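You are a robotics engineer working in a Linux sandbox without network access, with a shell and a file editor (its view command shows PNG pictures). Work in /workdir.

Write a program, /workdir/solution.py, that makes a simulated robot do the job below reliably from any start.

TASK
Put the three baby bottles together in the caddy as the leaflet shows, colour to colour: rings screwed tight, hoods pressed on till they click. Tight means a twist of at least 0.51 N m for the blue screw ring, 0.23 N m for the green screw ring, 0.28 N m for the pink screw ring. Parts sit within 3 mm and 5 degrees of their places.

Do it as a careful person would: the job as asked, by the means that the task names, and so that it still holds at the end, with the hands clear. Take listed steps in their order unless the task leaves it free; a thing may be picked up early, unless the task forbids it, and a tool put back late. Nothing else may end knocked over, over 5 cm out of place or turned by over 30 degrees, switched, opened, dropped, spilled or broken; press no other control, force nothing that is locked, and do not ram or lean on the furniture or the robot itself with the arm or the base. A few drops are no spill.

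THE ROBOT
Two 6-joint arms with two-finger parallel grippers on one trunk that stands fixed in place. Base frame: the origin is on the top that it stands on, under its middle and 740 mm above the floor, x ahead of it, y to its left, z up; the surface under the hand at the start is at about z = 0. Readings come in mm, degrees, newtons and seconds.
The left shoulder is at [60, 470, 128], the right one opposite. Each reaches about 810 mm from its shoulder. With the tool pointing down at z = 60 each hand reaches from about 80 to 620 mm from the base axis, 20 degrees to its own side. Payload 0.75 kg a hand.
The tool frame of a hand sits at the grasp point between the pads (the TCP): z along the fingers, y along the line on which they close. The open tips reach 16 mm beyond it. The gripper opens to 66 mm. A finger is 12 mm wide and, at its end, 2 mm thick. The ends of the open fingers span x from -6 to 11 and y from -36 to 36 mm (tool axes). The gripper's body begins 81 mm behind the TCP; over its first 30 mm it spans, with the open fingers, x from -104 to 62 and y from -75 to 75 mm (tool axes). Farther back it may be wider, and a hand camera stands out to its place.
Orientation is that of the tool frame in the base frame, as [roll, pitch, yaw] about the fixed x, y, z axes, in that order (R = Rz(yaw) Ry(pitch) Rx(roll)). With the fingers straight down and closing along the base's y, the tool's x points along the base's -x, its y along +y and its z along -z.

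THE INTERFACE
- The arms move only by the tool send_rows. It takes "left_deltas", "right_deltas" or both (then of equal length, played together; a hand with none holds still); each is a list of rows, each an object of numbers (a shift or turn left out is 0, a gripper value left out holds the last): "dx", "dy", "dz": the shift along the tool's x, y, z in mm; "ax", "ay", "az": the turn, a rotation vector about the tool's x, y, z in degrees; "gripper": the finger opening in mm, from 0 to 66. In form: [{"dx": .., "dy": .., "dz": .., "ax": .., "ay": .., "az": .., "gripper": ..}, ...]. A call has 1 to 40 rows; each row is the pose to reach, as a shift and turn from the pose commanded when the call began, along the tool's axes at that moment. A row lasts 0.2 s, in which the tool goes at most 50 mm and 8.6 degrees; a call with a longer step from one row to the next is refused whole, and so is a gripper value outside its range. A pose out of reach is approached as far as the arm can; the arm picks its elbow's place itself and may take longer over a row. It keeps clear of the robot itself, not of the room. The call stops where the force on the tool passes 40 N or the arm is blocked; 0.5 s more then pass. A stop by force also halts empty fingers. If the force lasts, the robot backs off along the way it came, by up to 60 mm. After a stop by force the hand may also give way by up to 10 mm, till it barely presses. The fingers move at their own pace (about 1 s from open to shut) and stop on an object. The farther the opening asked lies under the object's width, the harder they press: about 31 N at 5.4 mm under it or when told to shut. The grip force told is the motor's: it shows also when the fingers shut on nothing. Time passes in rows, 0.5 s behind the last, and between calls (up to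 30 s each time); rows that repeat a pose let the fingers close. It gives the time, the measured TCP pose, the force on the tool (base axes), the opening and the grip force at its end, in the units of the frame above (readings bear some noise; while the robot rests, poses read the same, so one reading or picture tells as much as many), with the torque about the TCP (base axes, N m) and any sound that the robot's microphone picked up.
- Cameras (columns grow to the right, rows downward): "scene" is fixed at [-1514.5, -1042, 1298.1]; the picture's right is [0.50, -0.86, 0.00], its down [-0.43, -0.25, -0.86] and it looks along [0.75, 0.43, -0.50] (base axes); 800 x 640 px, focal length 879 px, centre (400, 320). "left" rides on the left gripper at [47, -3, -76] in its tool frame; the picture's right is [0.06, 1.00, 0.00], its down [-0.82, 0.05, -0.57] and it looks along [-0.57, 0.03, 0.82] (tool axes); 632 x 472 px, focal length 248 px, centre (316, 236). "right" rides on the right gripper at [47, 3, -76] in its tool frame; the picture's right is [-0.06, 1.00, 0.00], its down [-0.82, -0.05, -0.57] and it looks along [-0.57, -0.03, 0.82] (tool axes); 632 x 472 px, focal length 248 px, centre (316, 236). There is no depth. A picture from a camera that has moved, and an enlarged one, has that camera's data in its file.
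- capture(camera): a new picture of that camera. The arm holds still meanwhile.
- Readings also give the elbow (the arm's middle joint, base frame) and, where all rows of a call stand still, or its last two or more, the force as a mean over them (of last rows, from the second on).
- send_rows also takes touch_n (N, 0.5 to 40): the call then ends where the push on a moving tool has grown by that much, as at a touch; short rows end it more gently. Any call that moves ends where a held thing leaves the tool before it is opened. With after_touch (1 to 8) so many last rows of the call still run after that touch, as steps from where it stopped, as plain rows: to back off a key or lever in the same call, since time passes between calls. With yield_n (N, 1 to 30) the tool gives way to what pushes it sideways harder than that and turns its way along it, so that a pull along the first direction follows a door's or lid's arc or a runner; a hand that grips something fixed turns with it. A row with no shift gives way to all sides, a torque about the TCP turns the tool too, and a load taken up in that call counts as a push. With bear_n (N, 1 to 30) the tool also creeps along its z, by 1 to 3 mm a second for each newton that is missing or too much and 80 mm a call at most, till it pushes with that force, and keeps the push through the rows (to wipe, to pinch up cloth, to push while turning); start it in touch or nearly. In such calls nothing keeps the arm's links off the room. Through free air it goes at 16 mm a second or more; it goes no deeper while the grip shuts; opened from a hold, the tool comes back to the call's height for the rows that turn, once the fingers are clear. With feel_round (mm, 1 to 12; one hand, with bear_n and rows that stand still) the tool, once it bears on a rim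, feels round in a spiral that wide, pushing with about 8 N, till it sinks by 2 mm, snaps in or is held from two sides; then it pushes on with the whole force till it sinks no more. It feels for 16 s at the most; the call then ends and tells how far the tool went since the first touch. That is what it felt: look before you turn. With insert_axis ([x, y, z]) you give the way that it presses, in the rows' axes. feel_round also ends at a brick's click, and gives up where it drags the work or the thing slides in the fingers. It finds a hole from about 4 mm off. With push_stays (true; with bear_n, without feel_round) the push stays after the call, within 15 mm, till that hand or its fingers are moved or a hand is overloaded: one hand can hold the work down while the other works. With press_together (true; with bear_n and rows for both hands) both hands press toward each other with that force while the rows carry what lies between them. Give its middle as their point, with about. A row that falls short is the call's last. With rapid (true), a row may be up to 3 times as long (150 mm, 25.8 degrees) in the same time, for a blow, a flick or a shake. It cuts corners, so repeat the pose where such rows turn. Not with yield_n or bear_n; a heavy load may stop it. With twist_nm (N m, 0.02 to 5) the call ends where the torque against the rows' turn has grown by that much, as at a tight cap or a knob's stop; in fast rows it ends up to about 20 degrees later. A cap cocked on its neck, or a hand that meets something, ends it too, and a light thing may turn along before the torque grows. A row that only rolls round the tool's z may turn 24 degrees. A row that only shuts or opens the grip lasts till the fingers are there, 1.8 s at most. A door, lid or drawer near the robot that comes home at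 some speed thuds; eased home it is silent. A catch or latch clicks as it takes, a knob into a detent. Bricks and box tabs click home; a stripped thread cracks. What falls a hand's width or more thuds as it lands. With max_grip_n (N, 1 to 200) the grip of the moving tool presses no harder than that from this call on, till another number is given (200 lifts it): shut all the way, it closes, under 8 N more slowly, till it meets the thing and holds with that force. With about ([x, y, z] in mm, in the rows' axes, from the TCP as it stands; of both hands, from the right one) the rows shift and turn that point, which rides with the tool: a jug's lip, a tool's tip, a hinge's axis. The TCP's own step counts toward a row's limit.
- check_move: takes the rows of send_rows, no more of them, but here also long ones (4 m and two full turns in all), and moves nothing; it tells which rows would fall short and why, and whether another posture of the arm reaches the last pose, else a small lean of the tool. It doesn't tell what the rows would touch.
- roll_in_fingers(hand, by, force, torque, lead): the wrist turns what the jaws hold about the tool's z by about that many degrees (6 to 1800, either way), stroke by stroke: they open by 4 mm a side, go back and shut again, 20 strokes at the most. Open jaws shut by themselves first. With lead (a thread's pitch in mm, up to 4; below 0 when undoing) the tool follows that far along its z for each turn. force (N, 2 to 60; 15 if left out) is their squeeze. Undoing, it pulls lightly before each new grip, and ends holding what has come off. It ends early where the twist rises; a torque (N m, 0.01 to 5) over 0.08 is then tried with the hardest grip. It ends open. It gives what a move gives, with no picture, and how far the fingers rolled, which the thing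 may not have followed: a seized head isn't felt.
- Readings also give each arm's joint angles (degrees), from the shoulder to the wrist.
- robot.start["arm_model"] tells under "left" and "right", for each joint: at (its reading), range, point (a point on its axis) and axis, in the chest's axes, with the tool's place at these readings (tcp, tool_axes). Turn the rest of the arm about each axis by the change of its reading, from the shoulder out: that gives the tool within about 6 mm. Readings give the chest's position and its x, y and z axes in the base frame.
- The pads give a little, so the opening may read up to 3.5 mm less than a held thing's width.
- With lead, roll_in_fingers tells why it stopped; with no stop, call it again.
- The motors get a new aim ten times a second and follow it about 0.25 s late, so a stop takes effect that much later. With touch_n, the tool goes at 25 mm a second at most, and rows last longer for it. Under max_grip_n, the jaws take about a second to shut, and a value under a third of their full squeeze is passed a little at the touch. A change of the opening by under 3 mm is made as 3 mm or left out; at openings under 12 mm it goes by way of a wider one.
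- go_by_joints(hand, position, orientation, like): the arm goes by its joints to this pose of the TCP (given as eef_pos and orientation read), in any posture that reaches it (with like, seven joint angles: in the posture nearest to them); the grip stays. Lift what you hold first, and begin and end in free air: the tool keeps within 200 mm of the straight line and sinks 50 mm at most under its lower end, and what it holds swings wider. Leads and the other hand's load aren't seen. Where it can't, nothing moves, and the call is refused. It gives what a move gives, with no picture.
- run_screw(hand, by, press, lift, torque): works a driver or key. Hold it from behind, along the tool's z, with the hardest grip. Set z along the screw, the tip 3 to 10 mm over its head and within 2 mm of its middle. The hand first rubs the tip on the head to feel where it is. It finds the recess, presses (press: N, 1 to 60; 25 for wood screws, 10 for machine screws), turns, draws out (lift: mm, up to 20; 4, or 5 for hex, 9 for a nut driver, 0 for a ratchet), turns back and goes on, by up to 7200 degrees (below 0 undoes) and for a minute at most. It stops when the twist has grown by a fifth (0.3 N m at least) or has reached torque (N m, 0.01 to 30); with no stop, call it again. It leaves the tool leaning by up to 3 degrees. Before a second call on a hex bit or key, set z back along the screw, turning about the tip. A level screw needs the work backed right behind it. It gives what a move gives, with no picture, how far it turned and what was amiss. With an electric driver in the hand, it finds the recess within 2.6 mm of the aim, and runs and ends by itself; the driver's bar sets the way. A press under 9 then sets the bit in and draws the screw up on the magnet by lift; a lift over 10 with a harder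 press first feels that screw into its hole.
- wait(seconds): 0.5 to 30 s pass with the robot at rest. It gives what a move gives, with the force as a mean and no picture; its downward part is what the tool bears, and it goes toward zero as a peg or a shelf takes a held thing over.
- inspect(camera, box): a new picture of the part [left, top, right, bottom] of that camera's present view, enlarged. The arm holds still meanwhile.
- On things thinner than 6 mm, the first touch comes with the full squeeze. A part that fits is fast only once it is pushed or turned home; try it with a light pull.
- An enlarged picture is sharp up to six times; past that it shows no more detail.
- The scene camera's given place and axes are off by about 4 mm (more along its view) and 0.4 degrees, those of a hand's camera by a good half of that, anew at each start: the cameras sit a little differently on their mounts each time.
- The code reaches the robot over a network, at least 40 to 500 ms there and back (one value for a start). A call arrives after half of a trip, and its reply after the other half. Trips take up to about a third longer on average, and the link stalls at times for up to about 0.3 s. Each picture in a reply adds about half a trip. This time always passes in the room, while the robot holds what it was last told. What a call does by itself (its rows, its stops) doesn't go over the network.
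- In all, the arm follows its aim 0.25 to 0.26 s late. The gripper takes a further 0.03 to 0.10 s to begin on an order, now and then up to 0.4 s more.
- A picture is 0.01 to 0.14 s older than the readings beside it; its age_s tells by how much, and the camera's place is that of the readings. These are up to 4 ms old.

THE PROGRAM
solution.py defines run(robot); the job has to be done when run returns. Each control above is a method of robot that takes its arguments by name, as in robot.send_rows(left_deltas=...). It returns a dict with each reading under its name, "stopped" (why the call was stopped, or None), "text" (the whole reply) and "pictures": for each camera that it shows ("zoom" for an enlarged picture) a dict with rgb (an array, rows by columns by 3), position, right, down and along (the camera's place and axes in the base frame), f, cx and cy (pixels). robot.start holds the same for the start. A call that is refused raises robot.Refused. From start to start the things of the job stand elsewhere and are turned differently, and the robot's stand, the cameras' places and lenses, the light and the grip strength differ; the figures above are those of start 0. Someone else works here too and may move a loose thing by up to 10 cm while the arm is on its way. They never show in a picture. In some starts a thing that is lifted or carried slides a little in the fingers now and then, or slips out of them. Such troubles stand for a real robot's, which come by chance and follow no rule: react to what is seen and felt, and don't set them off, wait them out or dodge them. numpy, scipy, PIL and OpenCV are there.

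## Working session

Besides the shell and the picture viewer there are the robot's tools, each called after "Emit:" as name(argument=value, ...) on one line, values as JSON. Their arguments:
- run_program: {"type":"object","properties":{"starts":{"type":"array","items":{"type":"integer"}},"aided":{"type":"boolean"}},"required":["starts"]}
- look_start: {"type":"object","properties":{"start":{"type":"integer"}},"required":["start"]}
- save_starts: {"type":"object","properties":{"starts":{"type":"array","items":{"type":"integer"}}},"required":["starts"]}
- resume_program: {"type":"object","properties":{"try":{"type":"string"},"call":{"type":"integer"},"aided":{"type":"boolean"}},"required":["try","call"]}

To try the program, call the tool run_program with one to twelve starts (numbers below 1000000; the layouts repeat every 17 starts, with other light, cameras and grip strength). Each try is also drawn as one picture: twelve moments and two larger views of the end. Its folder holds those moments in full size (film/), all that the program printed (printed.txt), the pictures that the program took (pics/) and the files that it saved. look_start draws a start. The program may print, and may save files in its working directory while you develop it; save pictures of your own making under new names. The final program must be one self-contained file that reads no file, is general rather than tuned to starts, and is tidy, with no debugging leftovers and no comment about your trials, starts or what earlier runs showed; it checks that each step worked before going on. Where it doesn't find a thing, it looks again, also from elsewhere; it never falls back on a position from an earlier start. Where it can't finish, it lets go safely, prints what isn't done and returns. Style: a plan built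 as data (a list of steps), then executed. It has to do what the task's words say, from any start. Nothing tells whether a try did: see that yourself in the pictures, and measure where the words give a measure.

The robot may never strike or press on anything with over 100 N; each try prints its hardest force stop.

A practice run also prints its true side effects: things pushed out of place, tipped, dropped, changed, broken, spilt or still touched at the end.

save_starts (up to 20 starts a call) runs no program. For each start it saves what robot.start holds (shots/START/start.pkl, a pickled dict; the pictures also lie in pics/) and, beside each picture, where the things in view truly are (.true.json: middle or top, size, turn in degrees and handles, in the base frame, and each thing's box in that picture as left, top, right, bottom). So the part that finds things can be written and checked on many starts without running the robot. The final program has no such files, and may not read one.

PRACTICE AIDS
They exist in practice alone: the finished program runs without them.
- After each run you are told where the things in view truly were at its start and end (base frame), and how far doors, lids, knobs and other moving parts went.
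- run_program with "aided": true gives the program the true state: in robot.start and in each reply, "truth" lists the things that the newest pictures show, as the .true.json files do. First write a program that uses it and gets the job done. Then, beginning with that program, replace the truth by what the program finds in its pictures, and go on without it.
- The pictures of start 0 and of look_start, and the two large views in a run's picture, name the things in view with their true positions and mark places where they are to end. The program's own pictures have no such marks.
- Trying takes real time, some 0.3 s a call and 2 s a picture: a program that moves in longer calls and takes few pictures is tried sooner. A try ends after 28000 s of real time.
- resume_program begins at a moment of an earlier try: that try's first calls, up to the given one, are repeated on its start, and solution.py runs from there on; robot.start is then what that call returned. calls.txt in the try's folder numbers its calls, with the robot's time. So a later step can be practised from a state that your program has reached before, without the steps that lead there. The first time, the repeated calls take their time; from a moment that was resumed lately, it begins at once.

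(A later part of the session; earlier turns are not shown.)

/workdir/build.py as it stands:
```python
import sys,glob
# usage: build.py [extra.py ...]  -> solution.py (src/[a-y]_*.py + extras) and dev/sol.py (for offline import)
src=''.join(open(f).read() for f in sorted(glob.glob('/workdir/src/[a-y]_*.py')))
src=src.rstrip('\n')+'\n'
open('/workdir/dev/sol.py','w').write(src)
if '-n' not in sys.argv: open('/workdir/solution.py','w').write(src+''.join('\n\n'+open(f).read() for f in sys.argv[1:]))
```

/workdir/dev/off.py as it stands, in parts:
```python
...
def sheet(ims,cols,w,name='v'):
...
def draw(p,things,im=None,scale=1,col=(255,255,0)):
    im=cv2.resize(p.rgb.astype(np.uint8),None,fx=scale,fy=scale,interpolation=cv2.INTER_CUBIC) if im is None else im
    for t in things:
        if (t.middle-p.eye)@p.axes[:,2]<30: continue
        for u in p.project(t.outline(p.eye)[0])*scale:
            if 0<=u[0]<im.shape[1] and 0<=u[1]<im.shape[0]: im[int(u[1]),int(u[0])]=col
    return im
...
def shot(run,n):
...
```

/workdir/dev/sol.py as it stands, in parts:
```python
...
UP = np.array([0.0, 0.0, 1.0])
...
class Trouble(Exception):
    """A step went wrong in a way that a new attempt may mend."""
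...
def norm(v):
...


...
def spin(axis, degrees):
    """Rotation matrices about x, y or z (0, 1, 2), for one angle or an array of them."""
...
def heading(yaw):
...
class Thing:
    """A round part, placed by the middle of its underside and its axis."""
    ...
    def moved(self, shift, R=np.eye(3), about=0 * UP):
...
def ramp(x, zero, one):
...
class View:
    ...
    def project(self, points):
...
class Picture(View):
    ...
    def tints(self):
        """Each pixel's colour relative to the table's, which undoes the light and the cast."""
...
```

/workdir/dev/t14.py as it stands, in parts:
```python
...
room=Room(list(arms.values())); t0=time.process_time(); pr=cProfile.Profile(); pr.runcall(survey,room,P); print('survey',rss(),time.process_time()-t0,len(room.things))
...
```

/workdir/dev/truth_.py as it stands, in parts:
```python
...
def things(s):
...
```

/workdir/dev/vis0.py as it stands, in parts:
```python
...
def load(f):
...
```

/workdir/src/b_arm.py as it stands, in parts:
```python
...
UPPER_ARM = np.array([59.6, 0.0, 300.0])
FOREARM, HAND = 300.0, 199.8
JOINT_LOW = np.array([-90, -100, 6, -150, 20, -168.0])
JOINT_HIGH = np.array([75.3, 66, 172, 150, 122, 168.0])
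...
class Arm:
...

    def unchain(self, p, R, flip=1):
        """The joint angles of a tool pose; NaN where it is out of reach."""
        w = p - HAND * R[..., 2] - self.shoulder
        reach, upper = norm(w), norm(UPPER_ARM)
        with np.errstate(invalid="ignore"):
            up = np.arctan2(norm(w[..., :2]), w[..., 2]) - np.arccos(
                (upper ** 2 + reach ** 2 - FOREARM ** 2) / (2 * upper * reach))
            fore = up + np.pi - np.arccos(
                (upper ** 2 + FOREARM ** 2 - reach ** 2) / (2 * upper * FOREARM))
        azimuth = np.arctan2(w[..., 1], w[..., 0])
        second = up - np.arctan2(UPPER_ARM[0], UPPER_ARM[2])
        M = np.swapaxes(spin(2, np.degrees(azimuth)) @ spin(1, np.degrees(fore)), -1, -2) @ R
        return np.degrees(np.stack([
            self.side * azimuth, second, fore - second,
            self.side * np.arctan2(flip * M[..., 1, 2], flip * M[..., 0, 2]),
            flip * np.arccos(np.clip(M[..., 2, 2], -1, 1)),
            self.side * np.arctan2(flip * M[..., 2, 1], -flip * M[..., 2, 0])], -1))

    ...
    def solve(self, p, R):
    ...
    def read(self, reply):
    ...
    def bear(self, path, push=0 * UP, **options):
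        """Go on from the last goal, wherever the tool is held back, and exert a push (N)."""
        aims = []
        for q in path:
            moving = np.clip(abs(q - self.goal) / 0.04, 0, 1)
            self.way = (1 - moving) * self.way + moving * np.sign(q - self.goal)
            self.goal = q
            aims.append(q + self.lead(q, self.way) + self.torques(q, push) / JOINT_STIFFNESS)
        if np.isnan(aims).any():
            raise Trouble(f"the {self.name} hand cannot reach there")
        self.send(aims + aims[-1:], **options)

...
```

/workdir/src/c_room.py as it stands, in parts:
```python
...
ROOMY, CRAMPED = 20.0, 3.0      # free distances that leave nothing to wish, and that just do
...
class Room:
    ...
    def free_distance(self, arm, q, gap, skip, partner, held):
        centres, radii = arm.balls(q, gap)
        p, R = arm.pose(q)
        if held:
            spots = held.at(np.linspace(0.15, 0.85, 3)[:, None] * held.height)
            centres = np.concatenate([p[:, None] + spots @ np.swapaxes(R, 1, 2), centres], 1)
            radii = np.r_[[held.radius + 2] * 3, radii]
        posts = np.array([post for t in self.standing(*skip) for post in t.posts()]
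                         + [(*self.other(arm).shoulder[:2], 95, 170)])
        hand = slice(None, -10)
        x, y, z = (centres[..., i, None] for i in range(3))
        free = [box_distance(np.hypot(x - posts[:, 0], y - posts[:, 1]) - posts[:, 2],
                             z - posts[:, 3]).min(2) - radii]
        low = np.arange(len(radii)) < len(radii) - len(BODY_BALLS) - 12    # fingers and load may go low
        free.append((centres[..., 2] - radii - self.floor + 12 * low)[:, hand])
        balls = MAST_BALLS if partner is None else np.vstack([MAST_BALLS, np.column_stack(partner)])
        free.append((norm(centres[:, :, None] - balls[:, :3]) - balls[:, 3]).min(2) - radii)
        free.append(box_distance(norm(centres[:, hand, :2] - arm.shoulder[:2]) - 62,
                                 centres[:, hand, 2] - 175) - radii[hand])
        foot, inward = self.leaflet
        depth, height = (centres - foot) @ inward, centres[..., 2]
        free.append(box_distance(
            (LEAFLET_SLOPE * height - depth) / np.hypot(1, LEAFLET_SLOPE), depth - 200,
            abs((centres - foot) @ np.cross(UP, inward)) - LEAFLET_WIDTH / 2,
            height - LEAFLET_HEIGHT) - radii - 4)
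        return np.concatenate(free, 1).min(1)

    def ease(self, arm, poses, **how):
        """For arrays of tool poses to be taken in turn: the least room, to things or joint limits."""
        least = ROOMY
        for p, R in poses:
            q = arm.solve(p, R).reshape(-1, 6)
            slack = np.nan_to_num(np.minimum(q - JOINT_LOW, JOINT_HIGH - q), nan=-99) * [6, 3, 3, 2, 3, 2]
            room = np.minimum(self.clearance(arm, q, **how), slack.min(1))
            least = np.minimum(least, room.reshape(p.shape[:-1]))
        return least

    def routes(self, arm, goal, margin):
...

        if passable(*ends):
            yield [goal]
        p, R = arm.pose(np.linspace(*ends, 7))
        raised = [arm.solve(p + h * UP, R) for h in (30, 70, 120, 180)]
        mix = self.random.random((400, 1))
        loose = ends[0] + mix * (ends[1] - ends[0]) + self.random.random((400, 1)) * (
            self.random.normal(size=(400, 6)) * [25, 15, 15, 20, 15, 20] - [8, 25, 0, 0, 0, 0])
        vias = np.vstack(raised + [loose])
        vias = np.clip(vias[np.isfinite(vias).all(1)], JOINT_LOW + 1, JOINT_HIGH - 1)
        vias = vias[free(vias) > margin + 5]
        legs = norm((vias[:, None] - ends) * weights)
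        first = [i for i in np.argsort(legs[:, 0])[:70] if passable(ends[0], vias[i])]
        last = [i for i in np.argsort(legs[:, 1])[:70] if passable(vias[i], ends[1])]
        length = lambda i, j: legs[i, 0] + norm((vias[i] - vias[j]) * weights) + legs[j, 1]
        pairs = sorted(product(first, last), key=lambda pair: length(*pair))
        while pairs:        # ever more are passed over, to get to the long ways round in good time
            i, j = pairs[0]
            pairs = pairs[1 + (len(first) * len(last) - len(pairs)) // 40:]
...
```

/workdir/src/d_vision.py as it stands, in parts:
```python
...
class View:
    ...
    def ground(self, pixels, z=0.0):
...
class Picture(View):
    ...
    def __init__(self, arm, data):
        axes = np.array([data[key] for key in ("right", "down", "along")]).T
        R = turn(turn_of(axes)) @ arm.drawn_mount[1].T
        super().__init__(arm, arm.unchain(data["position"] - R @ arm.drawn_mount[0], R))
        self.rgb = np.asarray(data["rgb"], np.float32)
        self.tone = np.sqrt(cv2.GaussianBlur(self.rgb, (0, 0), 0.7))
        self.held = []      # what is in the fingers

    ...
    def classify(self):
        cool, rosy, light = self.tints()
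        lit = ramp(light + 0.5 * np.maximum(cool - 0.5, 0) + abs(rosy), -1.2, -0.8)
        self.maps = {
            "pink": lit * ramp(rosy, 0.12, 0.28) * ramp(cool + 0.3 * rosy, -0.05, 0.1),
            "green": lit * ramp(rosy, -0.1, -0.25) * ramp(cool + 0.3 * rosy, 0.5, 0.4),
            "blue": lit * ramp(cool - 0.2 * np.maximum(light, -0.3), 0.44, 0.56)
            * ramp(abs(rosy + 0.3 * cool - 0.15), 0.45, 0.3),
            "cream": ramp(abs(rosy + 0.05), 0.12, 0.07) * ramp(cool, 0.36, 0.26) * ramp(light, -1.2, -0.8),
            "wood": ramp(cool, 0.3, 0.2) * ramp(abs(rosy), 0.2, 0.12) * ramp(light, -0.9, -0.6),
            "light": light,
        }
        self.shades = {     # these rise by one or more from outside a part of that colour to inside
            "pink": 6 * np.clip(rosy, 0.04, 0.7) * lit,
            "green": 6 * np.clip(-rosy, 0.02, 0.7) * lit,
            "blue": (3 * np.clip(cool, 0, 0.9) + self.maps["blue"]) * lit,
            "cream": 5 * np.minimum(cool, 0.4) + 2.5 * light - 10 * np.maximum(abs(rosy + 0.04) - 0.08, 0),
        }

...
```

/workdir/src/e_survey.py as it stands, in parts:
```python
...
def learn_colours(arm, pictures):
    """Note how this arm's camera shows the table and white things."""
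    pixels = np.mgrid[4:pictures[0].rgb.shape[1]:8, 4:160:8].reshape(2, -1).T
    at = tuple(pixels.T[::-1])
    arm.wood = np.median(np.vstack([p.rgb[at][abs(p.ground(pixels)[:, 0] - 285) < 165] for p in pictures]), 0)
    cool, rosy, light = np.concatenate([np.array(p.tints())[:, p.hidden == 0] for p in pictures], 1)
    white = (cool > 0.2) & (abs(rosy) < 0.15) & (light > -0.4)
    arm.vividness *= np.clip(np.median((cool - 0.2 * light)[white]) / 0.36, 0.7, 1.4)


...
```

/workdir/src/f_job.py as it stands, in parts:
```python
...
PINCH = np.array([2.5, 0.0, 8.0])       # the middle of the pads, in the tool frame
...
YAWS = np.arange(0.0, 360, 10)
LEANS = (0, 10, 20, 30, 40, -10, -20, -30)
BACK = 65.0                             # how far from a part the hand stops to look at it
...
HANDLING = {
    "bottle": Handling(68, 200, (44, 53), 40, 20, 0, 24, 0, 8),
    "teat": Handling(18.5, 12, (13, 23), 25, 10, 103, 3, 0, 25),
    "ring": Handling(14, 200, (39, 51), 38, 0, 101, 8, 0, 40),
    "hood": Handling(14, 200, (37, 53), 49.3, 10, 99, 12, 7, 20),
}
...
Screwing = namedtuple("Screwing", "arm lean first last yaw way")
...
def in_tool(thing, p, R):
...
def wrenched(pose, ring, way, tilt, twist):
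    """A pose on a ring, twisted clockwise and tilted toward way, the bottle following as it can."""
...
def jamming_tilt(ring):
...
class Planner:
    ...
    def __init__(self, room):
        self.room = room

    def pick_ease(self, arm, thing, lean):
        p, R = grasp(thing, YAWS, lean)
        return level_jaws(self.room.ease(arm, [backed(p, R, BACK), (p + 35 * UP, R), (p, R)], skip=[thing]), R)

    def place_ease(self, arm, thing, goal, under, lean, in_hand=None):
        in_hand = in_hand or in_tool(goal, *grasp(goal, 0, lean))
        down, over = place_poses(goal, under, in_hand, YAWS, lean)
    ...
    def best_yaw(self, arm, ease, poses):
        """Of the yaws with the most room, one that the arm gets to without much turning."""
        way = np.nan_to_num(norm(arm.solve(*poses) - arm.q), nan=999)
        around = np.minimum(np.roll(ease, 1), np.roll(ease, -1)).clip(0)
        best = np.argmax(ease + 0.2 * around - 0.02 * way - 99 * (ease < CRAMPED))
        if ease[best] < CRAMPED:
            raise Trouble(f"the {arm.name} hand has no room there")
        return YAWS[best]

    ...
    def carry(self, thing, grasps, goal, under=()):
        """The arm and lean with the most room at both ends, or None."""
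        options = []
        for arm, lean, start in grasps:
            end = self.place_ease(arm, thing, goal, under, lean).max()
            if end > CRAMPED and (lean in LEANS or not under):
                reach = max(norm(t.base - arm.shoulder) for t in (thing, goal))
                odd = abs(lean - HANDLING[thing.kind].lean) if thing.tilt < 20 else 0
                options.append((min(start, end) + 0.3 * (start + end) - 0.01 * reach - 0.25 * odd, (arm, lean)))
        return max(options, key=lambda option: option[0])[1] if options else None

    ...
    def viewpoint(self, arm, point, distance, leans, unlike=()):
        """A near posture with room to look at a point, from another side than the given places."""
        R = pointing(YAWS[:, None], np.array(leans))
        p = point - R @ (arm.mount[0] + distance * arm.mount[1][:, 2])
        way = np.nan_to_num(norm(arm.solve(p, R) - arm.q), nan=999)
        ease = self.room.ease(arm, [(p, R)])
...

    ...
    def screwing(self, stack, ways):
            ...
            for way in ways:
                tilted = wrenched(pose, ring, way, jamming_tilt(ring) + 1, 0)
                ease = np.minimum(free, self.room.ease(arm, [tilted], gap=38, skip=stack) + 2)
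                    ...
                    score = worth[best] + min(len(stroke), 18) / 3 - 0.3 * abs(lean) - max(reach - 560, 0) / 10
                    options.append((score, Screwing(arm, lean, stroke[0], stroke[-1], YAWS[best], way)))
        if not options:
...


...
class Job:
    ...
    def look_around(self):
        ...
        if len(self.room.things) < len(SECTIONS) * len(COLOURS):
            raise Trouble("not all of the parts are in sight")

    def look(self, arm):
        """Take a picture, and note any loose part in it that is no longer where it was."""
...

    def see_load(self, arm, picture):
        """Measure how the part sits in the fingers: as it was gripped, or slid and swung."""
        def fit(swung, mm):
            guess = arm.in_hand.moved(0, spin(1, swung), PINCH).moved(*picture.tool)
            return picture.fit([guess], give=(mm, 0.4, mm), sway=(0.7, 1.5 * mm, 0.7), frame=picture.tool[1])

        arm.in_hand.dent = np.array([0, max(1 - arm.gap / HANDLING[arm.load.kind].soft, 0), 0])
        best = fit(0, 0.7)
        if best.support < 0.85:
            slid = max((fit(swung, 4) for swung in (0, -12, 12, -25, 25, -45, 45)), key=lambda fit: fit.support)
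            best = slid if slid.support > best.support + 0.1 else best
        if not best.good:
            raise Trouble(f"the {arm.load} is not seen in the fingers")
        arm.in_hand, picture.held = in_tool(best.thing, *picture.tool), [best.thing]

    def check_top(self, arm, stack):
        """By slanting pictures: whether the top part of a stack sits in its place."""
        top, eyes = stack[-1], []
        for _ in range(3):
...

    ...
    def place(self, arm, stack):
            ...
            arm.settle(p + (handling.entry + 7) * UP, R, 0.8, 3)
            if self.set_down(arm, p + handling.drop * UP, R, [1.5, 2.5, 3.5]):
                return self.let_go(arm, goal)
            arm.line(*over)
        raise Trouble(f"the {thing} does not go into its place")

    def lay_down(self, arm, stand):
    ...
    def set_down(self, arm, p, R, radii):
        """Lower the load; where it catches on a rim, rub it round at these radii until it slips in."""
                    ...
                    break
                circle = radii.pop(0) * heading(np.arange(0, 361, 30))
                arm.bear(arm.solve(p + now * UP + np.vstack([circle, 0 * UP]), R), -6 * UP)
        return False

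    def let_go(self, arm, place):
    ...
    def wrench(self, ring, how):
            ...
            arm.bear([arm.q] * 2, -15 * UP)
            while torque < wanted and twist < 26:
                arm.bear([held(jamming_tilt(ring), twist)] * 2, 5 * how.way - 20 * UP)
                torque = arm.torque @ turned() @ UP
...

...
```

View /workdir/pics/v.png

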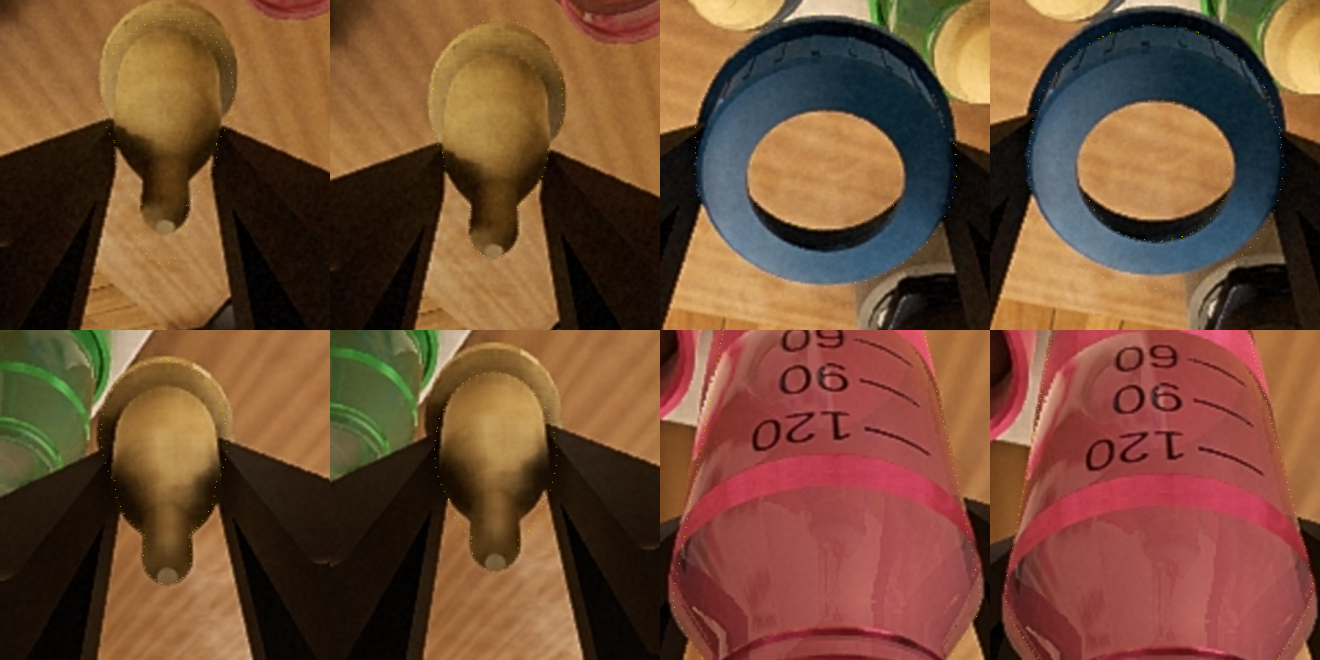

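```bash
cd /workdir; python3 - <<'E'
import re
def sub(f,a,b,n=1):
    s=open('src/'+f).read(); assert s.count(a)>=1,(f,a); assert n!=1 or s.count(a)==1,(f,a,s.count(a)); open('src/'+f,'w').write(s.replace(a,b))
sub('b_arm.py','JOINT_LOW = np.array([-90, -100, 6, -150, 20, -168.0])','JOINT_LOW = np.array([-64, -100, 22, -150, 20, -168.0])')
sub('b_arm.py','''        """The joint angles of a tool pose; NaN where it is out of reach."""
        w = p - HAND * R[..., 2] - self.shoulder
        reach, upper = norm(w), norm(UPPER_ARM)
        with np.errstate(invalid="ignore"):
            up = np.arctan2(norm(w[..., :2]), w[..., 2]) - np.arccos(
                (upper ** 2 + reach ** 2 - FOREARM ** 2) / (2 * upper * reach))
            fore = up + np.pi - np.arccos(
                (upper ** 2 + FOREARM ** 2 - reach ** 2) / (2 * upper * FOREARM))
''','''        """The joint angles of a tool pose; the arm is stretched toward one that is out of reach."""
        w, upper = p - HAND * R[..., 2] - self.shoulder, norm(UPPER_ARM)
        reach = np.clip(norm(w), 50, upper + FOREARM - 0.01)
        corner = lambda a, b, opposite: np.arccos((a * a + b * b - opposite ** 2) / (2 * a * b))
        up = np.arctan2(norm(w[..., :2]), w[..., 2]) - corner(upper, reach, FOREARM)
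        fore = up + np.pi - corner(upper, FOREARM, reach)
''')
sub('b_arm.py','def unchain(self, p, R, flip=1):','def unchain(self, p, R):')
sub('b_arm.py','''            self.side * np.arctan2(flip * M[..., 1, 2], flip * M[..., 0, 2]),
            flip * np.arccos(np.clip(M[..., 2, 2], -1, 1)),
            self.side * np.arctan2(flip * M[..., 2, 1], -flip * M[..., 2, 0])], -1))''','''            self.side * np.arctan2(M[..., 1, 2], M[..., 0, 2]), np.arccos(np.clip(M[..., 2, 2], -1, 1)),
            self.side * np.arctan2(M[..., 2, 1], -M[..., 2, 0])], -1))''')
sub('b_arm.py','''        if np.isnan(aims).any():
            raise Trouble(f"the {self.name} hand cannot reach there")
''','')
sub('c_room.py','''        foot, inward = self.leaflet
''','''        palm = p - 110 * R[..., 2]      # the robot itself keeps its hands this far from their arms' feet
        free.append(np.hypot(norm((palm - arm.shoulder)[:, :2]), np.maximum(palm[:, 2] - 100, 0))[:, None] - 200)
        foot, inward = self.leaflet
''')
sub('c_room.py','slack = np.nan_to_num(np.minimum(q - JOINT_LOW, JOINT_HIGH - q), nan=-99) * [6, 3, 3, 2, 3, 2]','slack = np.minimum(q - JOINT_LOW, JOINT_HIGH - q) * [6, 3, 1, 2, 3, 2]')
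sub('c_room.py','''        vias = np.vstack(raised + [loose])
        vias = np.clip(vias[np.isfinite(vias).all(1)], JOINT_LOW + 1, JOINT_HIGH - 1)
''','''        vias = np.clip(np.vstack(raised + [loose]), JOINT_LOW + 1, JOINT_HIGH - 1)
''')
sub('f_job.py','way = np.nan_to_num(norm(arm.solve(*poses) - arm.q), nan=999)','way = norm(arm.solve(*poses) - arm.q)')
sub('f_job.py','way = np.nan_to_num(norm(arm.solve(p, R) - arm.q), nan=999)','way = norm(arm.solve(p, R) - arm.q)')
sub('f_job.py','LEANS = (0, 10, 20, 30, 40, -10, -20, -30)','LEANS = (0, 10, 20, 30, 40, 50, -10, -20, -30)')
sub('f_job.py','''        self.room = room

''','''        self.room = room
        self.setbacks = 0

    def whim(self, *shape):
        """Chance bonuses which see to it that a step that failed is not tried in just the same way."""
        return 3 * self.setbacks * self.room.random.random(shape)

''')
sub('f_job.py','best = np.argmax(ease + 0.2 * around - 0.02 * way - 99 * (ease < CRAMPED))','best = np.argmax(ease + 0.2 * around - 0.02 * way + self.whim(len(YAWS)) - 99 * (ease < CRAMPED))')
sub('f_job.py','''                options.append((min(start, end) + 0.3 * (start + end) - 0.01 * reach - 0.25 * odd, (arm, lean)))''','''                room = min(start, end) + 0.3 * (start + end)
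                options.append((room - 0.01 * reach - 0.25 * odd + self.whim(), (arm, lean)))''')
sub('f_job.py','options.append((score, Screwing(','options.append((score + self.whim(), Screwing(')
sub('f_job.py','tilted = wrenched(pose, ring, way, jamming_tilt(ring) + 1, 0)','tilted = wrenched(pose, ring, way, jamming_tilt(ring) + 1.5, 0)')
sub('f_job.py','arm.bear([held(jamming_tilt(ring), twist)] * 2, 5 * how.way - 20 * UP)','arm.bear([held(jamming_tilt(ring) + max(twist - 10, 0) / 7, twist)] * 2, 5 * how.way - 20 * UP)')
sub('f_job.py','while torque < wanted and twist < 26:','while torque < wanted and twist < 28:')
s=open('src/f_job.py').read(); a=s.index('    def see_load('); b=s.index('    def check_top(')
s=s[:a]+'''    def see_load(self, arm, picture):
        """Measure how the part sits in the fingers: as it was gripped, slid down, or swung round."""
        def fit(slid, swung, mm):
            guess = arm.in_hand.moved(0, spin(1, swung), PINCH).moved(*picture.tool).moved(-slid * UP)
            found = picture.fit([guess], give=(mm, 0.4, mm), sway=(0.7, 1.5 * mm, 0.7), frame=picture.tool[1])
            found.worth = found.support - 0.06 * (slid > 0) - 0.01 * slid - 0.25 * (mm > 1)
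            return found

        arm.in_hand.dent = np.array([0, max(1 - arm.gap / HANDLING[arm.load.kind].soft, 0), 0])
        fits = [fit(slid, 0, 0.7) for slid in (0, 2.5, 5, 7.5, 10)]
        if max(found.support for found in fits) < 0.6:
            fits += [fit(0, swung, 4) for swung in (0, -12, 12, -25, 25, -45, 45)]
        best = max(fits, key=lambda found: found.worth + found.good)
        if not best.good:
            raise Trouble(f"the {arm.load} is not seen in the fingers")
        arm.in_hand, picture.held = in_tool(best.thing, *picture.tool), [best.thing]

'''+s[b:]
open('src/f_job.py','w').write(s)
sub('f_job.py','''            if self.set_down(arm, p + handling.drop * UP, R, [1.5, 2.5, 3.5]):
                return self.let_go(arm, goal)
''','''            if self.set_down(arm, p + handling.drop * UP, R, [1.5, 2.5, 3.5]):
                if thing.kind == "teat":    # its plug is too short for the height to tell that it is in
                    self.rub(arm, p, R, 3)
                return self.let_go(arm, goal)
''')
sub('f_job.py','''                circle = radii.pop(0) * heading(np.arange(0, 361, 30))
                arm.bear(arm.solve(p + now * UP + np.vstack([circle, 0 * UP]), R), -6 * UP)
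        return False
''','''                self.rub(arm, p + now * UP, R, radii.pop(0))
        return False

    @staticmethod
    def rub(arm, p, R, radius):
        circle = radius * heading(np.arange(0, 361, 30))
        arm.bear(arm.solve(p + np.vstack([circle, 0 * UP]), R), -6 * UP)
''')
# memory
sub('d_vision.py','''        self.rgb = np.asarray(data["rgb"], np.float32)
        self.tone = np.sqrt(cv2.GaussianBlur(self.rgb, (0, 0), 0.7))''','''        self.tone = np.sqrt(cv2.GaussianBlur(np.asarray(data["rgb"], np.float32), (0, 0), 0.7))''')
sub('e_survey.py','''    pixels = np.mgrid[4:pictures[0].rgb.shape[1]:8, 4:160:8].reshape(2, -1).T''','''    pixels = np.mgrid[4:arm.pixels[1]:8, 4:160:8].reshape(2, -1).T''')
sub('e_survey.py','p.rgb[at][abs(p.ground(pixels)[:, 0] - 285) < 165] for p in pictures]), 0)','p.tone[at][abs(p.ground(pixels)[:, 0] - 285) < 165] for p in pictures]), 0) ** 2')
sub('f_job.py','''            raise Trouble("not all of the parts are in sight")
''','''            raise Trouble("not all of the parts are in sight")
        self.overviews.clear()
''')
E
sed -i 's/p\.rgb\.astype/(p.tone**2).astype/' dev/off.py; cat dev/t14.py; python3 build.py -n
cat > dev/t19.py <<'E'
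import sys; sys.path.insert(0,'/workdir/dev')
from off import *
import os,itertools
for f in sorted(sum((glob.glob(f'runs/{p}*/fits.pkl') for p in sys.argv[1:]),[])):
    run=f.split('/')[1]
    for n in sorted({x['n'] for x in pickle.load(open(f,'rb')) if x['who']=='see_load'}):
        job,p,F=shot(run,n); F=[x for x in F if x['who']=='see_load']; arm=p.arm; t=Thing(*F[0]['things'][0])
        arm.load=t; arm.in_hand=in_tool(t,*p.tool); sup=[]; o=p.fit
        def w(*a,**k): r=o(*a,**k); sup.append(round(float(r.support),2)); return r
        p.fit=w
        try: job.see_load(arm,p)
        except Trouble: print(run,n,'FAIL',sup); continue
        tr=min([x for x in F[0]['truth'] if t.kind in x['name'].split()[-1]],key=lambda x:norm(x['centre']-t.middle)); g=p.held[0]
        print(run,n,t.kind,'tilt',tr['tilt'],round(g.tilt),'dz before %.1f after %.1f'%((t.middle-tr['centre'])[2],(g.middle-tr['centre'])[2]),'moved',g.middle-t.middle,sup)
E
python3 dev/t19.py 043
```

```text
import sys,time,resource,cProfile,pstats; sys.path.insert(0,'/workdir/dev')
from off import *
rss=lambda:resource.getrusage(0).ru_maxrss//1024
print('import',rss())
run=sys.argv[1]; r=FR(0); arms={h:Arm(r,h) for h in('left','right')}
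P=[Picture(arms[h],loadpic(f)) for h,f in run_pics(run)[:16]]; print('pics',rss())
room=Room(list(arms.values())); t0=time.process_time(); pr=cProfile.Profile(); pr.runcall(survey,room,P); print('survey',rss(),time.process_time()-t0,len(room.things))
pstats.Stats(pr).sort_stats('cumtime').print_stats(22)
043_start102 71 bottle tilt 0 1 dz before -0.9 after 1.1 moved [-0.3  0.8  2. ] [0.8, 0.5, 0.45, 0.45, 0.43]
043_start102 98 bottle tilt 0 1 dz before -2.4 after -0.5 moved [-1.   1.   1.9] [0.79, 0.78, 0.52, 0.46, 0.47]
043_start102 125 bottle tilt 1 1 dz before -0.7 after 0.9 moved [-0.6  0.8  1.7] [0.88, 0.85, 0.83, 0.57, 0.56]
043_start102 156 teat tilt 1 0 dz before -1.8 after -0.7 moved [ 0.1 -0.5  1.1] [0.79, 0.63, 0.5, 0.47, 0.27]
043_start102 180 teat tilt 0 1 dz before 1.4 after 1.1 moved [ 0.1 -0.4 -0.2] [0.77, 0.77, 0.78, 0.32, 0.31]
043_start102 206 teat tilt 1 1 dz before 6.6 after -3.2 moved [-1.1 -0.1 -9.8] [0.48, 0.45, 0.54, 0.52, 0.65]
043_start102 229 ring tilt 0 1 dz before 0.5 after 0.8 moved [ 0.9 -0.1  0.3] [0.61, 0.57, 0.43, 0.24, 0.24]
043_start102 232 ring tilt 13 0 dz before -1.8 after -5.8 moved [ 0.3 -0.2 -4. ] [0.48, 0.61, 0.66, 0.51, 0.47]
043_start102 235 ring tilt 1 1 dz before -0.0 after -0.2 moved [-0.1 -0.2 -0.1] [0.78, 0.84, 0.76, 0.57, 0.33]
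043_start102 303 ring tilt 0 1 dz before -1.7 after -0.5 moved [-0.4  0.9  1.2] [0.96, 0.9, 0.5, 0.41, 0.32]
043_start102 373 ring tilt 1 0 dz before -0.7 after 0.0 moved [-0.5  0.1  0.7] [0.91, 0.89, 0.64, 0.41, 0.38]
043_start102 459 hood tilt 1 0 dz before 0.6 after 0.3 moved [ 0.1 -0.5 -0.3] [0.78, 0.74, 0.24, 0.17, 0.24]
043_start102 504 hood tilt 2 0 dz before -0.7 after -1.0 moved [-0.6  1.7 -0.4] [0.81, 0.91, 0.47, 0.39, 0.21]
043_start103 70 bottle tilt 0 0 dz before 0.5 after 1.7 moved [-0.1 -0.4  1.1] [0.92, 0.79, 0.77, 0.58, 0.6]
043_start103 98 bottle tilt 0 1 dz before -0.3 after 0.6 moved [ 0.  -0.4  0.9] [0.92, 0.87, 0.84, 0.63, 0.57]
043_start103 124 bottle tilt 1 1 dz before -0.7 after -3.7 moved [ 0.6 -1.2 -3. ] [0.63, 0.78, 0.64, 0.56, 0.53]
043_start103 153 teat tilt 0 1 dz before -1.9 after -1.7 moved [ 0.8 -0.6  0.2] [0.56, 0.39, 0.42, 0.54, 0.51, 0.49, 0.79, 0.57, 0.69, 0.5, 0.75, 0.48]
043_start103 156 teat tilt 11 0 dz before -1.5 after -1.5 moved [-0.1 -0.1 -0. ] [0.74, 0.72, 0.75, 0.8, 0.82]
043_start103 191 teat tilt 1 1 dz before -1.2 after -1.6 moved [-0.4  0.5 -0.5] [0.86, 0.87, 0.86, 0.81, 0.73]
043_start103 219 teat tilt 1 1 dz before -1.7 after -1.4 moved [ 0.5 -0.1  0.3] [0.67, 0.64, 0.43, 0.29, 0.3]
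043_start103 243 teat tilt 0 1 dz before -3.5 after -2.0 moved [ 0.4 -0.7  1.5] [0.72, 0.65, 0.39, 0.36, 0.38]
043_start103 268 ring tilt 0 0 dz before 0.1 after 0.7 moved [-0.1 -0.3  0.6] [0.94, 0.98, 0.86, 0.43, 0.38]
043_start103 342 ring tilt 1 1 dz before 0.8 after -0.2 moved [-1.8  0.3 -1. ] [0.96, 0.96, 0.97, 0.65, 0.15]
043_start103 421 ring tilt 1 1 dz before -1.7 after -0.5 moved [ 0.5 -1.2  1.1] [0.93, 0.94, 0.13, 0.15, 0.13]
043_start103 512 hood tilt 0 0 dz before -0.0 after -1.3 moved [-1.6  1.5 -1.2] [0.97, 0.94, 0.29, 0.37, 0.38]
043_start103 549 hood tilt 0 1 dz before -1.2 after -1.5 moved [-0.5  1.7 -0.3] [0.87, 0.8, 0.59, 0.36, 0.4]
043_start103 589 hood tilt 0 1 dz before -0.0 after -0.5 moved [-0.5 -2.  -0.5] [0.97, 0.97, 0.55, 0.45, 0.28]
043_start105 70 bottle tilt 0 1 dz before -0.7 after 1.1 moved [-0.1  0.   1.8] [0.83, 0.77, 0.71, 0.58, 0.54]
043_start105 96 bottle tilt 0 1 dz before -0.2 after 0.9 moved [0.2 0.  1. ] [0.85, 0.74, 0.77, 0.59, 0.55]
043_start108 71 bottle tilt 0 0 dz before -1.1 after -0.3 moved [ 1.  -0.2  0.9] [0.75, 0.65, 0.59, 0.56, 0.36]
043_start108 97 bottle tilt 1 1 dz before 0.7 after 0.5 moved [ 1.9 -0.7 -0.2] [0.78, 0.58, 0.7, 0.59, 0.59]
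043_start108 126 bottle tilt 0 1 dz before 0.1 after -3.0 moved [ 1.2 -0.6 -3.1] [0.62, 0.76, 0.58, 0.66, 0.56]
043_start108 159 teat tilt 0 0 dz before -3.3 after -1.7 moved [-0.9 -0.7  1.5] [0.78, 0.72, 0.36, 0.36, 0.35]
043_start108 182 teat tilt 0 0 dz before -1.5 after -0.9 moved [-0.9 -0.4  0.6] [0.87, 0.76, 0.47, 0.52, 0.53]
043_start113 71 bottle tilt 0 1 dz before -1.5 after -1.1 moved [ 0.4 -1.   0.4] [0.72, 0.64, 0.62, 0.56, 0.44]
043_start113 99 bottle tilt 0 0 dz before -1.1 after -0.5 moved [0.1 0.2 0.5] [0.79, 0.71, 0.64, 0.45, 0.43]
043_start113 131 bottle tilt 1 1 dz before 0.1 after 0.6 moved [-0.1 -0.8  0.5] [0.75, 0.74, 0.72, 0.64, 0.66]
043_start113 164 teat tilt 0 1 dz before -0.3 after -0.6 moved [ 0.6 -0.5 -0.3] [0.78, 0.78, 0.42, 0.38, 0.43]
043_start113 186 teat tilt 0 0 dz before -1.6 after -1.0 moved [-0.2 -1.3  0.5] [0.79, 0.84, 0.32, 0.36, 0.36]
043_start113 224 teat tilt 2 2 dz before -3.3 after -1.0 moved [0.9 0.7 2.2] [0.84, 0.69, 0.53, 0.47, 0.46]
043_start113 249 teat tilt 0 0 dz before -2.6 after -1.7 moved [ 0.6 -0.8  0.9] [0.79, 0.77, 0.49, 0.4, 0.37]
043_start113 284 ring tilt 0 1 dz before -0.6 after -1.1 moved [ 0.6 -0.6 -0.5] [0.89, 0.89, 0.89, 0.19, 0.18]
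043_start113 394 ring tilt 0 1 dz before -1.7 after -0.5 moved [-0.2 -0.2  1.2] [0.81, 0.69, 0.46, 0.35, 0.32]
043_start113 467 ring tilt 0 1 dz before -1.8 after 0.0 moved [ 0.4 -0.4  1.8] [0.98, 0.93, 0.46, 0.35, 0.32]
```

```bash
cd /workdir; cat > dev/t20.py <<'E'
import sys; sys.path.insert(0,'/workdir/dev')
from off import *
ims=[]
for a in sys.argv[1:]:
    run,n=a.split(':'); job,p,F=shot(run,int(n)); F=[x for x in F if x['who']=='see_load']; t=Thing(*F[0]['things'][0]); c=p.project(t.middle).astype(int)
    cool,rosy,light=p.tints(); cut=lambda m:m[max(c[1]-80,0):c[1]+80,c[0]-80:c[0]+80]
    g=lambda m,lo,hi:np.repeat((255*ramp(cut(m),lo,hi)).astype(np.uint8)[...,None],3,2)
    ims+=[cut(p.tone**2).astype(np.uint8),g(p.maps['cream']*(1-.5*p.hidden),0,1),g(light,-3,1),g(cool,-.5,.7),g(rosy,-.3,.3)]
sheet(ims,5,240)
E
python3 dev/t20.py 043_start102:206 043_start103:153 043_start103:219 043_start113:164
```

```text
(no output)
```

View /workdir/pics/v.png

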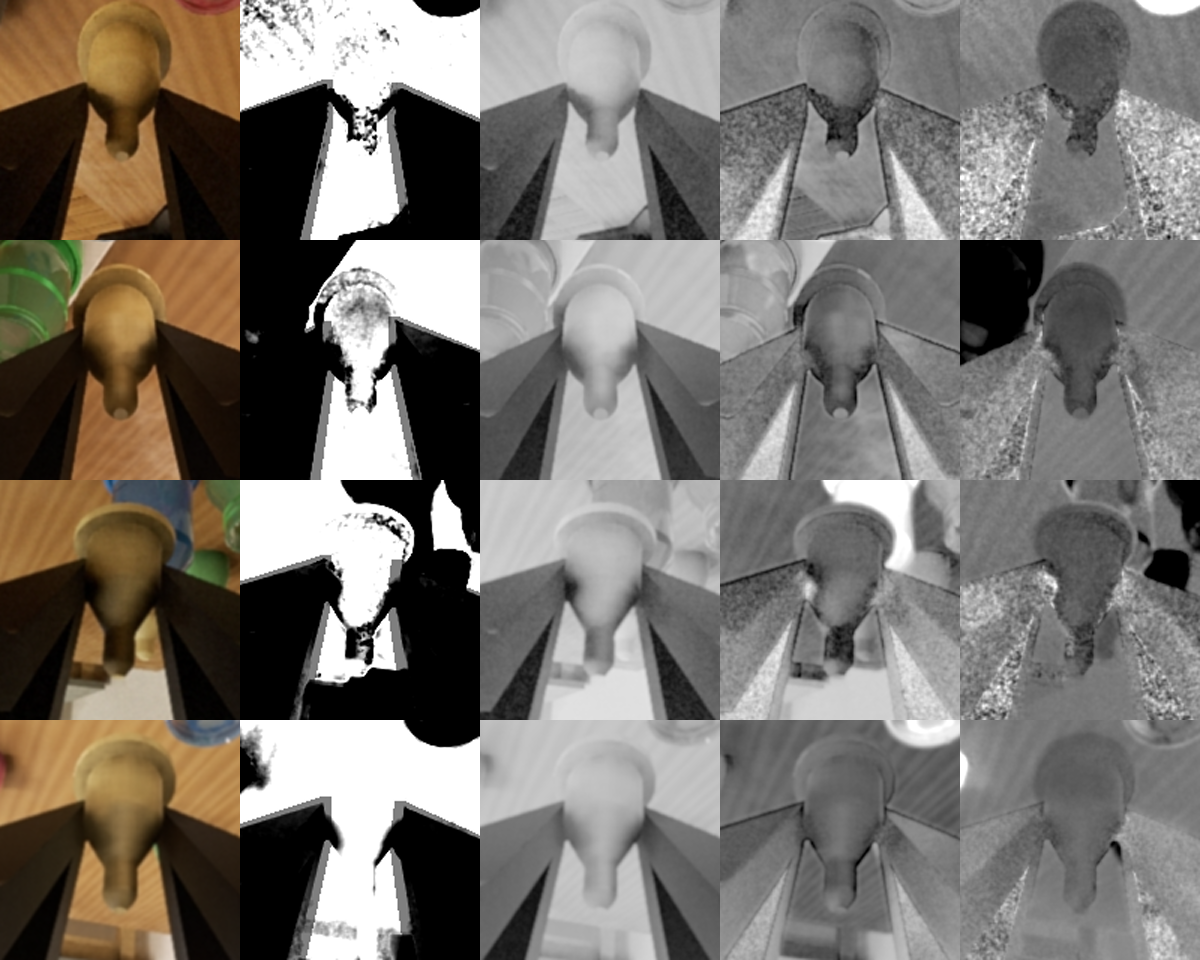

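```bash
cd /workdir; cat > dev/t21.py <<'E'
import sys; sys.path.insert(0,'/workdir/dev')
from off import *
for f in sorted(sum((glob.glob(f'runs/{p}*/fits.pkl') for p in sys.argv[1:]),[])):
    run=f.split('/')[1]
    for x in pickle.load(open(f,'rb')):
        if x['who'] in('check_top','locate') and x['things'][-1][0]=='teat' and x['things'][-1][2][2]>50:
            job,p,F=shot(run,x['n']); T=[Thing(*t) for t in x['things']]; r=p.fit(T,[Thing(*t) for t in x['others']],*x['a'],**x['k']); o=Thing(*x['got'][-1])
            tr=min([t for t in x['truth'] if 'teat' in t['name']],key=lambda t:norm(t['centre']-o.middle))
            print(run,x['n'],x['who'],f"sup {x['sup']:.2f}->{r.support:.2f} tilt {tr['tilt']}: {o.tilt:.1f}->{r.things[-1].tilt:.1f}",o.middle-tr['centre'],r.things[-1].middle-o.middle)
E
sed -i 's/"cream": ramp(abs(rosy + 0.05), 0.12, 0.07) \* ramp(cool, 0.36, 0.26) \* ramp(light, -1.2, -0.8),/"cream": ramp(abs(rosy + 0.05), 0.22, 0.14) * ramp(cool, 0.36, 0.26) * ramp(light, -2.6, -2),/' src/d_vision.py; python3 build.py -n; python3 dev/t19.py 043 | grep teat; python3 dev/t21.py 043
```

```text
043_start102 156 teat tilt 1 0 dz before -1.8 after -0.6 moved [ 0.2 -0.5  1.2] [0.9, 0.7, 0.53, 0.56, 0.41]
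043_start102 180 teat tilt 0 1 dz before 1.4 after 1.2 moved [ 0.1 -0.4 -0.2] [0.97, 0.98, 0.92, 0.3, 0.36]
043_start102 206 teat tilt 1 1 dz before 6.6 after 0.2 moved [ 1.2  1.3 -6.4] [0.56, 0.58, 0.8, 0.79, 0.69]
043_start103 153 teat tilt 0 1 dz before -1.9 after -1.7 moved [ 0.7 -0.6  0.2] [0.87, 0.89, 0.55, 0.59, 0.62]
043_start103 156 teat tilt 11 0 dz before -1.5 after -1.5 moved [-0. -0. -0.] [0.84, 0.82, 0.81, 0.82, 0.69]
043_start103 191 teat tilt 1 1 dz before -1.2 after -1.7 moved [-0.5  0.6 -0.5] [0.96, 0.96, 0.96, 0.92, 0.78]
043_start103 219 teat tilt 1 1 dz before -1.7 after -1.4 moved [ 0.4 -0.1  0.4] [0.87, 0.88, 0.61, 0.36, 0.37]
043_start103 243 teat tilt 0 1 dz before -3.5 after -2.1 moved [ 0.5 -0.7  1.4] [0.94, 0.91, 0.45, 0.45, 0.39]
043_start108 159 teat tilt 0 0 dz before -3.3 after -1.8 moved [-0.9 -0.7  1.5] [0.8, 0.69, 0.44, 0.41, 0.31]
043_start108 182 teat tilt 0 0 dz before -1.5 after -0.9 moved [-0.9 -0.4  0.6] [0.87, 0.76, 0.52, 0.61, 0.6]
043_start113 164 teat tilt 0 1 dz before -0.3 after -0.8 moved [ 0.6 -0.5 -0.4] [0.84, 0.76, 0.69, 0.36, 0.47]
043_start113 186 teat tilt 0 0 dz before -1.6 after -1.1 moved [-0.2 -1.2  0.5] [0.85, 0.92, 0.42, 0.47, 0.48]
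043_start113 224 teat tilt 2 2 dz before -3.3 after -1.0 moved [0.9 0.7 2.3] [0.88, 0.64, 0.56, 0.51, 0.57]
043_start113 249 teat tilt 0 0 dz before -2.6 after -1.6 moved [ 0.6 -0.8  1. ] [0.91, 0.87, 0.36, 0.39, 0.36]
043_start102 165 locate sup 0.76->0.79 tilt 0: 0.1->0.1 [-4.   2.3 -0.3] [ 0.  0. -0.]
043_start102 165 check_top sup 0.76->0.76 tilt 0: 0.3->0.2 [-4.7  2.3  1.3] [ 0.1 -0.1 -0.1]
043_start102 191 locate sup 0.82->0.85 tilt 0: 0.3->0.3 [-6.2  0.1 -0.3] [ 0.  -0.2  0. ]
043_start102 191 check_top sup 0.83->0.88 tilt 0: 0.5->0.5 [-5.8  0.3  0.3] [ 0.   0.1 -0. ]
043_start102 215 locate sup 0.86->0.87 tilt 0: 0.4->0.3 [-5.6  1.7 -0.4] [-0.  0. -0.]
043_start102 215 check_top sup 0.85->0.91 tilt 0: 1.4->1.5 [-5.8  1.9  0. ] [ 0.1  0.  -0. ]
043_start102 229 locate sup 0.67->0.67 tilt 0: 0.1->0.1 [-4.6  2.6 -0.6] [0. 0. 0.]
043_start102 232 locate sup 0.59->0.59 tilt 0: 0.0->0.0 [-4.1  2.  -0.6] [0. 0. 0.]
043_start102 235 locate sup 0.94->0.94 tilt 0: 0.0->0.0 [-4.4  2.  -0.4] [0. 0. 0.]
043_start102 303 locate sup 0.59->0.59 tilt 0: 0.1->0.1 [-5.6  1.9 -0.6] [0. 0. 0.]
043_start102 373 locate sup 0.68->0.68 tilt 0: 0.1->0.1 [-5.5  2.  -0.6] [0. 0. 0.]
043_start103 165 locate sup 0.69->0.73 tilt 32: 0.1->0.1 [ 4.7 -4.6 -1.4] [ 0.  0. -0.]
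043_start103 165 check_top sup 0.53->0.50 tilt 32: 2.6->2.4 [ 2.6 -4.8  5.2] [-0.2 -0.1  0.2]
043_start103 168 locate sup 0.71->0.71 tilt 32: 0.1->0.1 [ 5.2 -4.2 -1.3] [-0. -0.  0.]
043_start103 168 check_top sup 0.49->0.49 tilt 32: 1.6->1.9 [ 5.7 -5.2  1.6] [-0.  -0.  -0.1]
043_start103 171 locate sup 0.70->0.72 tilt 32: 0.0->0.0 [ 5.1 -5.6 -1.5] [0.1 0.  0.1]
043_start103 171 check_top sup 0.58->0.58 tilt 32: 1.2->1.0 [ 5.7 -5.7  2. ] [-0. -0.  0.]
043_start103 180 locate sup 0.97->0.97 tilt 32: 31.8->31.8 [ 3.8 -2.6  2.8] [0. 0. 0.]
043_start103 183 locate sup 0.92->0.92 tilt 32: 31.8->31.8 [ 3.7 -2.6  2.7] [-0. -0. -0.]
043_start103 202 locate sup 0.74->0.75 tilt 0: 0.1->0.1 [ 6.4 -4.1 -0.3] [-0. -0.  0.]
043_start103 202 check_top sup 0.72->0.73 tilt 0: 0.6->0.3 [ 5.9 -4.1  0.6] [-0.  -0.1  0. ]
043_start103 229 locate sup 0.74->0.75 tilt 0: 0.2->0.2 [ 2.8 -3.6 -0.7] [ 0. -0.  0.]
043_start103 229 check_top sup 0.88->0.91 tilt 0: 0.8->1.0 [ 2.6 -3.6 -1.3] [0. 0. 0.]
043_start103 252 locate sup 0.70->0.69 tilt 0: 0.1->0.1 [ 3.6 -3.9 -0.7] [-0.  0.  0.]
043_start103 252 check_top sup 0.81->0.81 tilt 0: 0.6->0.7 [ 3.6 -3.9 -1.4] [-0.  0.  0.]
043_start103 268 locate sup 0.97->0.97 tilt 0: 0.2->0.2 [ 6.7 -2.  -0.3] [0. 0. 0.]
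043_start103 342 locate sup 0.79->0.84 tilt 0: 0.1->0.1 [ 5.7 -2.8 -0.2] [ 0.1 -0.  -0. ]
043_start103 421 locate sup 0.70->0.70 tilt 0: 0.0->0.0 [ 3.7 -4.2 -0.5] [0. 0. 0.]
043_start108 168 locate sup 0.67->0.67 tilt 0: 0.1->0.1 [-1.8  0.6 -0.6] [0. 0. 0.]
043_start108 168 check_top sup 0.80->0.80 tilt 0: 0.1->0.1 [-1.4  0.4 -1.5] [0. 0. 0.]
043_start108 192 locate sup 0.62->0.63 tilt 10: 0.0->0.1 [ 0.2  1.5 -1.5] [ 0. -0. -0.]
043_start108 192 check_top sup 0.80->0.79 tilt 10: 9.1->9.1 [ 0.7  1.  -0.3] [ 0.  0. -0.]
043_start108 195 locate sup 0.76->0.77 tilt 10: 0.2->0.1 [-1.7  2.5 -1.5] [0.1 0.  0. ]
043_start108 195 check_top sup 0.82->0.82 tilt 10: 7.9->7.9 [-1.   1.7  0.7] [ 0.  0. -0.]
043_start108 198 locate sup 0.60->0.58 tilt 10: 0.1->0.1 [-2.8  0.3 -1.4] [ 0.5 -0.1 -0. ]
043_start108 198 check_top sup 0.87->0.87 tilt 10: 6.8->6.8 [-2.1 -0.4 -1.2] [ 0. -0. -0.]
043_start113 172 locate sup 0.79->0.79 tilt 0: 0.1->0.1 [ 1.3  0.2 -0.6] [ 0.  0. -0.]
043_start113 172 check_top sup 0.73->0.73 tilt 0: 0.2->0.3 [ 1.4  0.6 -1.3] [ 0. -0. -0.]
043_start113 196 locate sup 0.67->0.67 tilt 8: 0.1->0.1 [ 1.4  1.2 -1.4] [0. 0. 0.]
043_start113 196 check_top sup 0.79->0.79 tilt 8: 6.3->6.2 [1.8 1.5 0. ] [-0. -0.  0.]
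043_start113 199 locate sup 0.58->0.59 tilt 8: 0.0->0.0 [-0.2  1.3 -1.5] [ 0.1  0.1 -0. ]
043_start113 199 check_top sup 0.68->0.69 tilt 8: 8.7->8.6 [0.  1.7 0.1] [ 0. -0.  0.]
043_start113 202 locate sup 0.54->0.56 tilt 8: 0.1->0.0 [ 0.   1.3 -1.6] [ 0.   0.1 -0. ]
043_start113 202 check_top sup 0.71->0.69 tilt 8: 8.9->8.6 [0.3 1.7 0.3] [ 0.  -0.  -0.1]
043_start113 213 locate sup 0.99->0.99 tilt 8: 9.6->9.6 [1.9 1.2 0.6] [ 0. -0.  0.]
043_start113 216 locate sup 0.95->0.95 tilt 8: 9.7->9.7 [2.2 1.  0.6] [-0. -0.  0.]
043_start113 233 locate sup 0.82->0.83 tilt 0: 0.2->0.2 [ 1.6  0.1 -0.4] [-0. -0.  0.]
043_start113 233 check_top sup 0.91->0.92 tilt 0: 0.5->0.5 [1.5 0.4 0.1] [-0. -0. -0.]
043_start113 265 locate sup 0.70->0.70 tilt 0: 0.1->0.1 [ 0.1  1.3 -0.4] [ 0.  0. -0.]
043_start113 265 check_top sup 0.59->0.69 tilt 0: 0.2->0.5 [-0.   1.4 -0.3] [ 0.   0.1 -0.2]
043_start113 268 locate sup 0.84->0.84 tilt 0: 0.1->0.1 [ 1.7  0.5 -0.7] [0. 0. 0.]
043_start113 268 check_top sup 0.74->0.76 tilt 0: 0.9->0.8 [ 1.7  0.1 -0.9] [ 0.  0. -0.]
043_start113 284 locate sup 0.72->0.72 tilt 0: 0.2->0.2 [ 0.1  1.5 -0.6] [0. 0. 0.]
043_start113 394 locate sup 0.67->0.67 tilt 0: 0.1->0.1 [ 0.1 -0.4 -0.6] [0. 0. 0.]
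043_start113 467 locate sup 0.69->0.69 tilt 0: 0.2->0.2 [ 1.1  1.9 -0.7] [0. 0. 0.]
```

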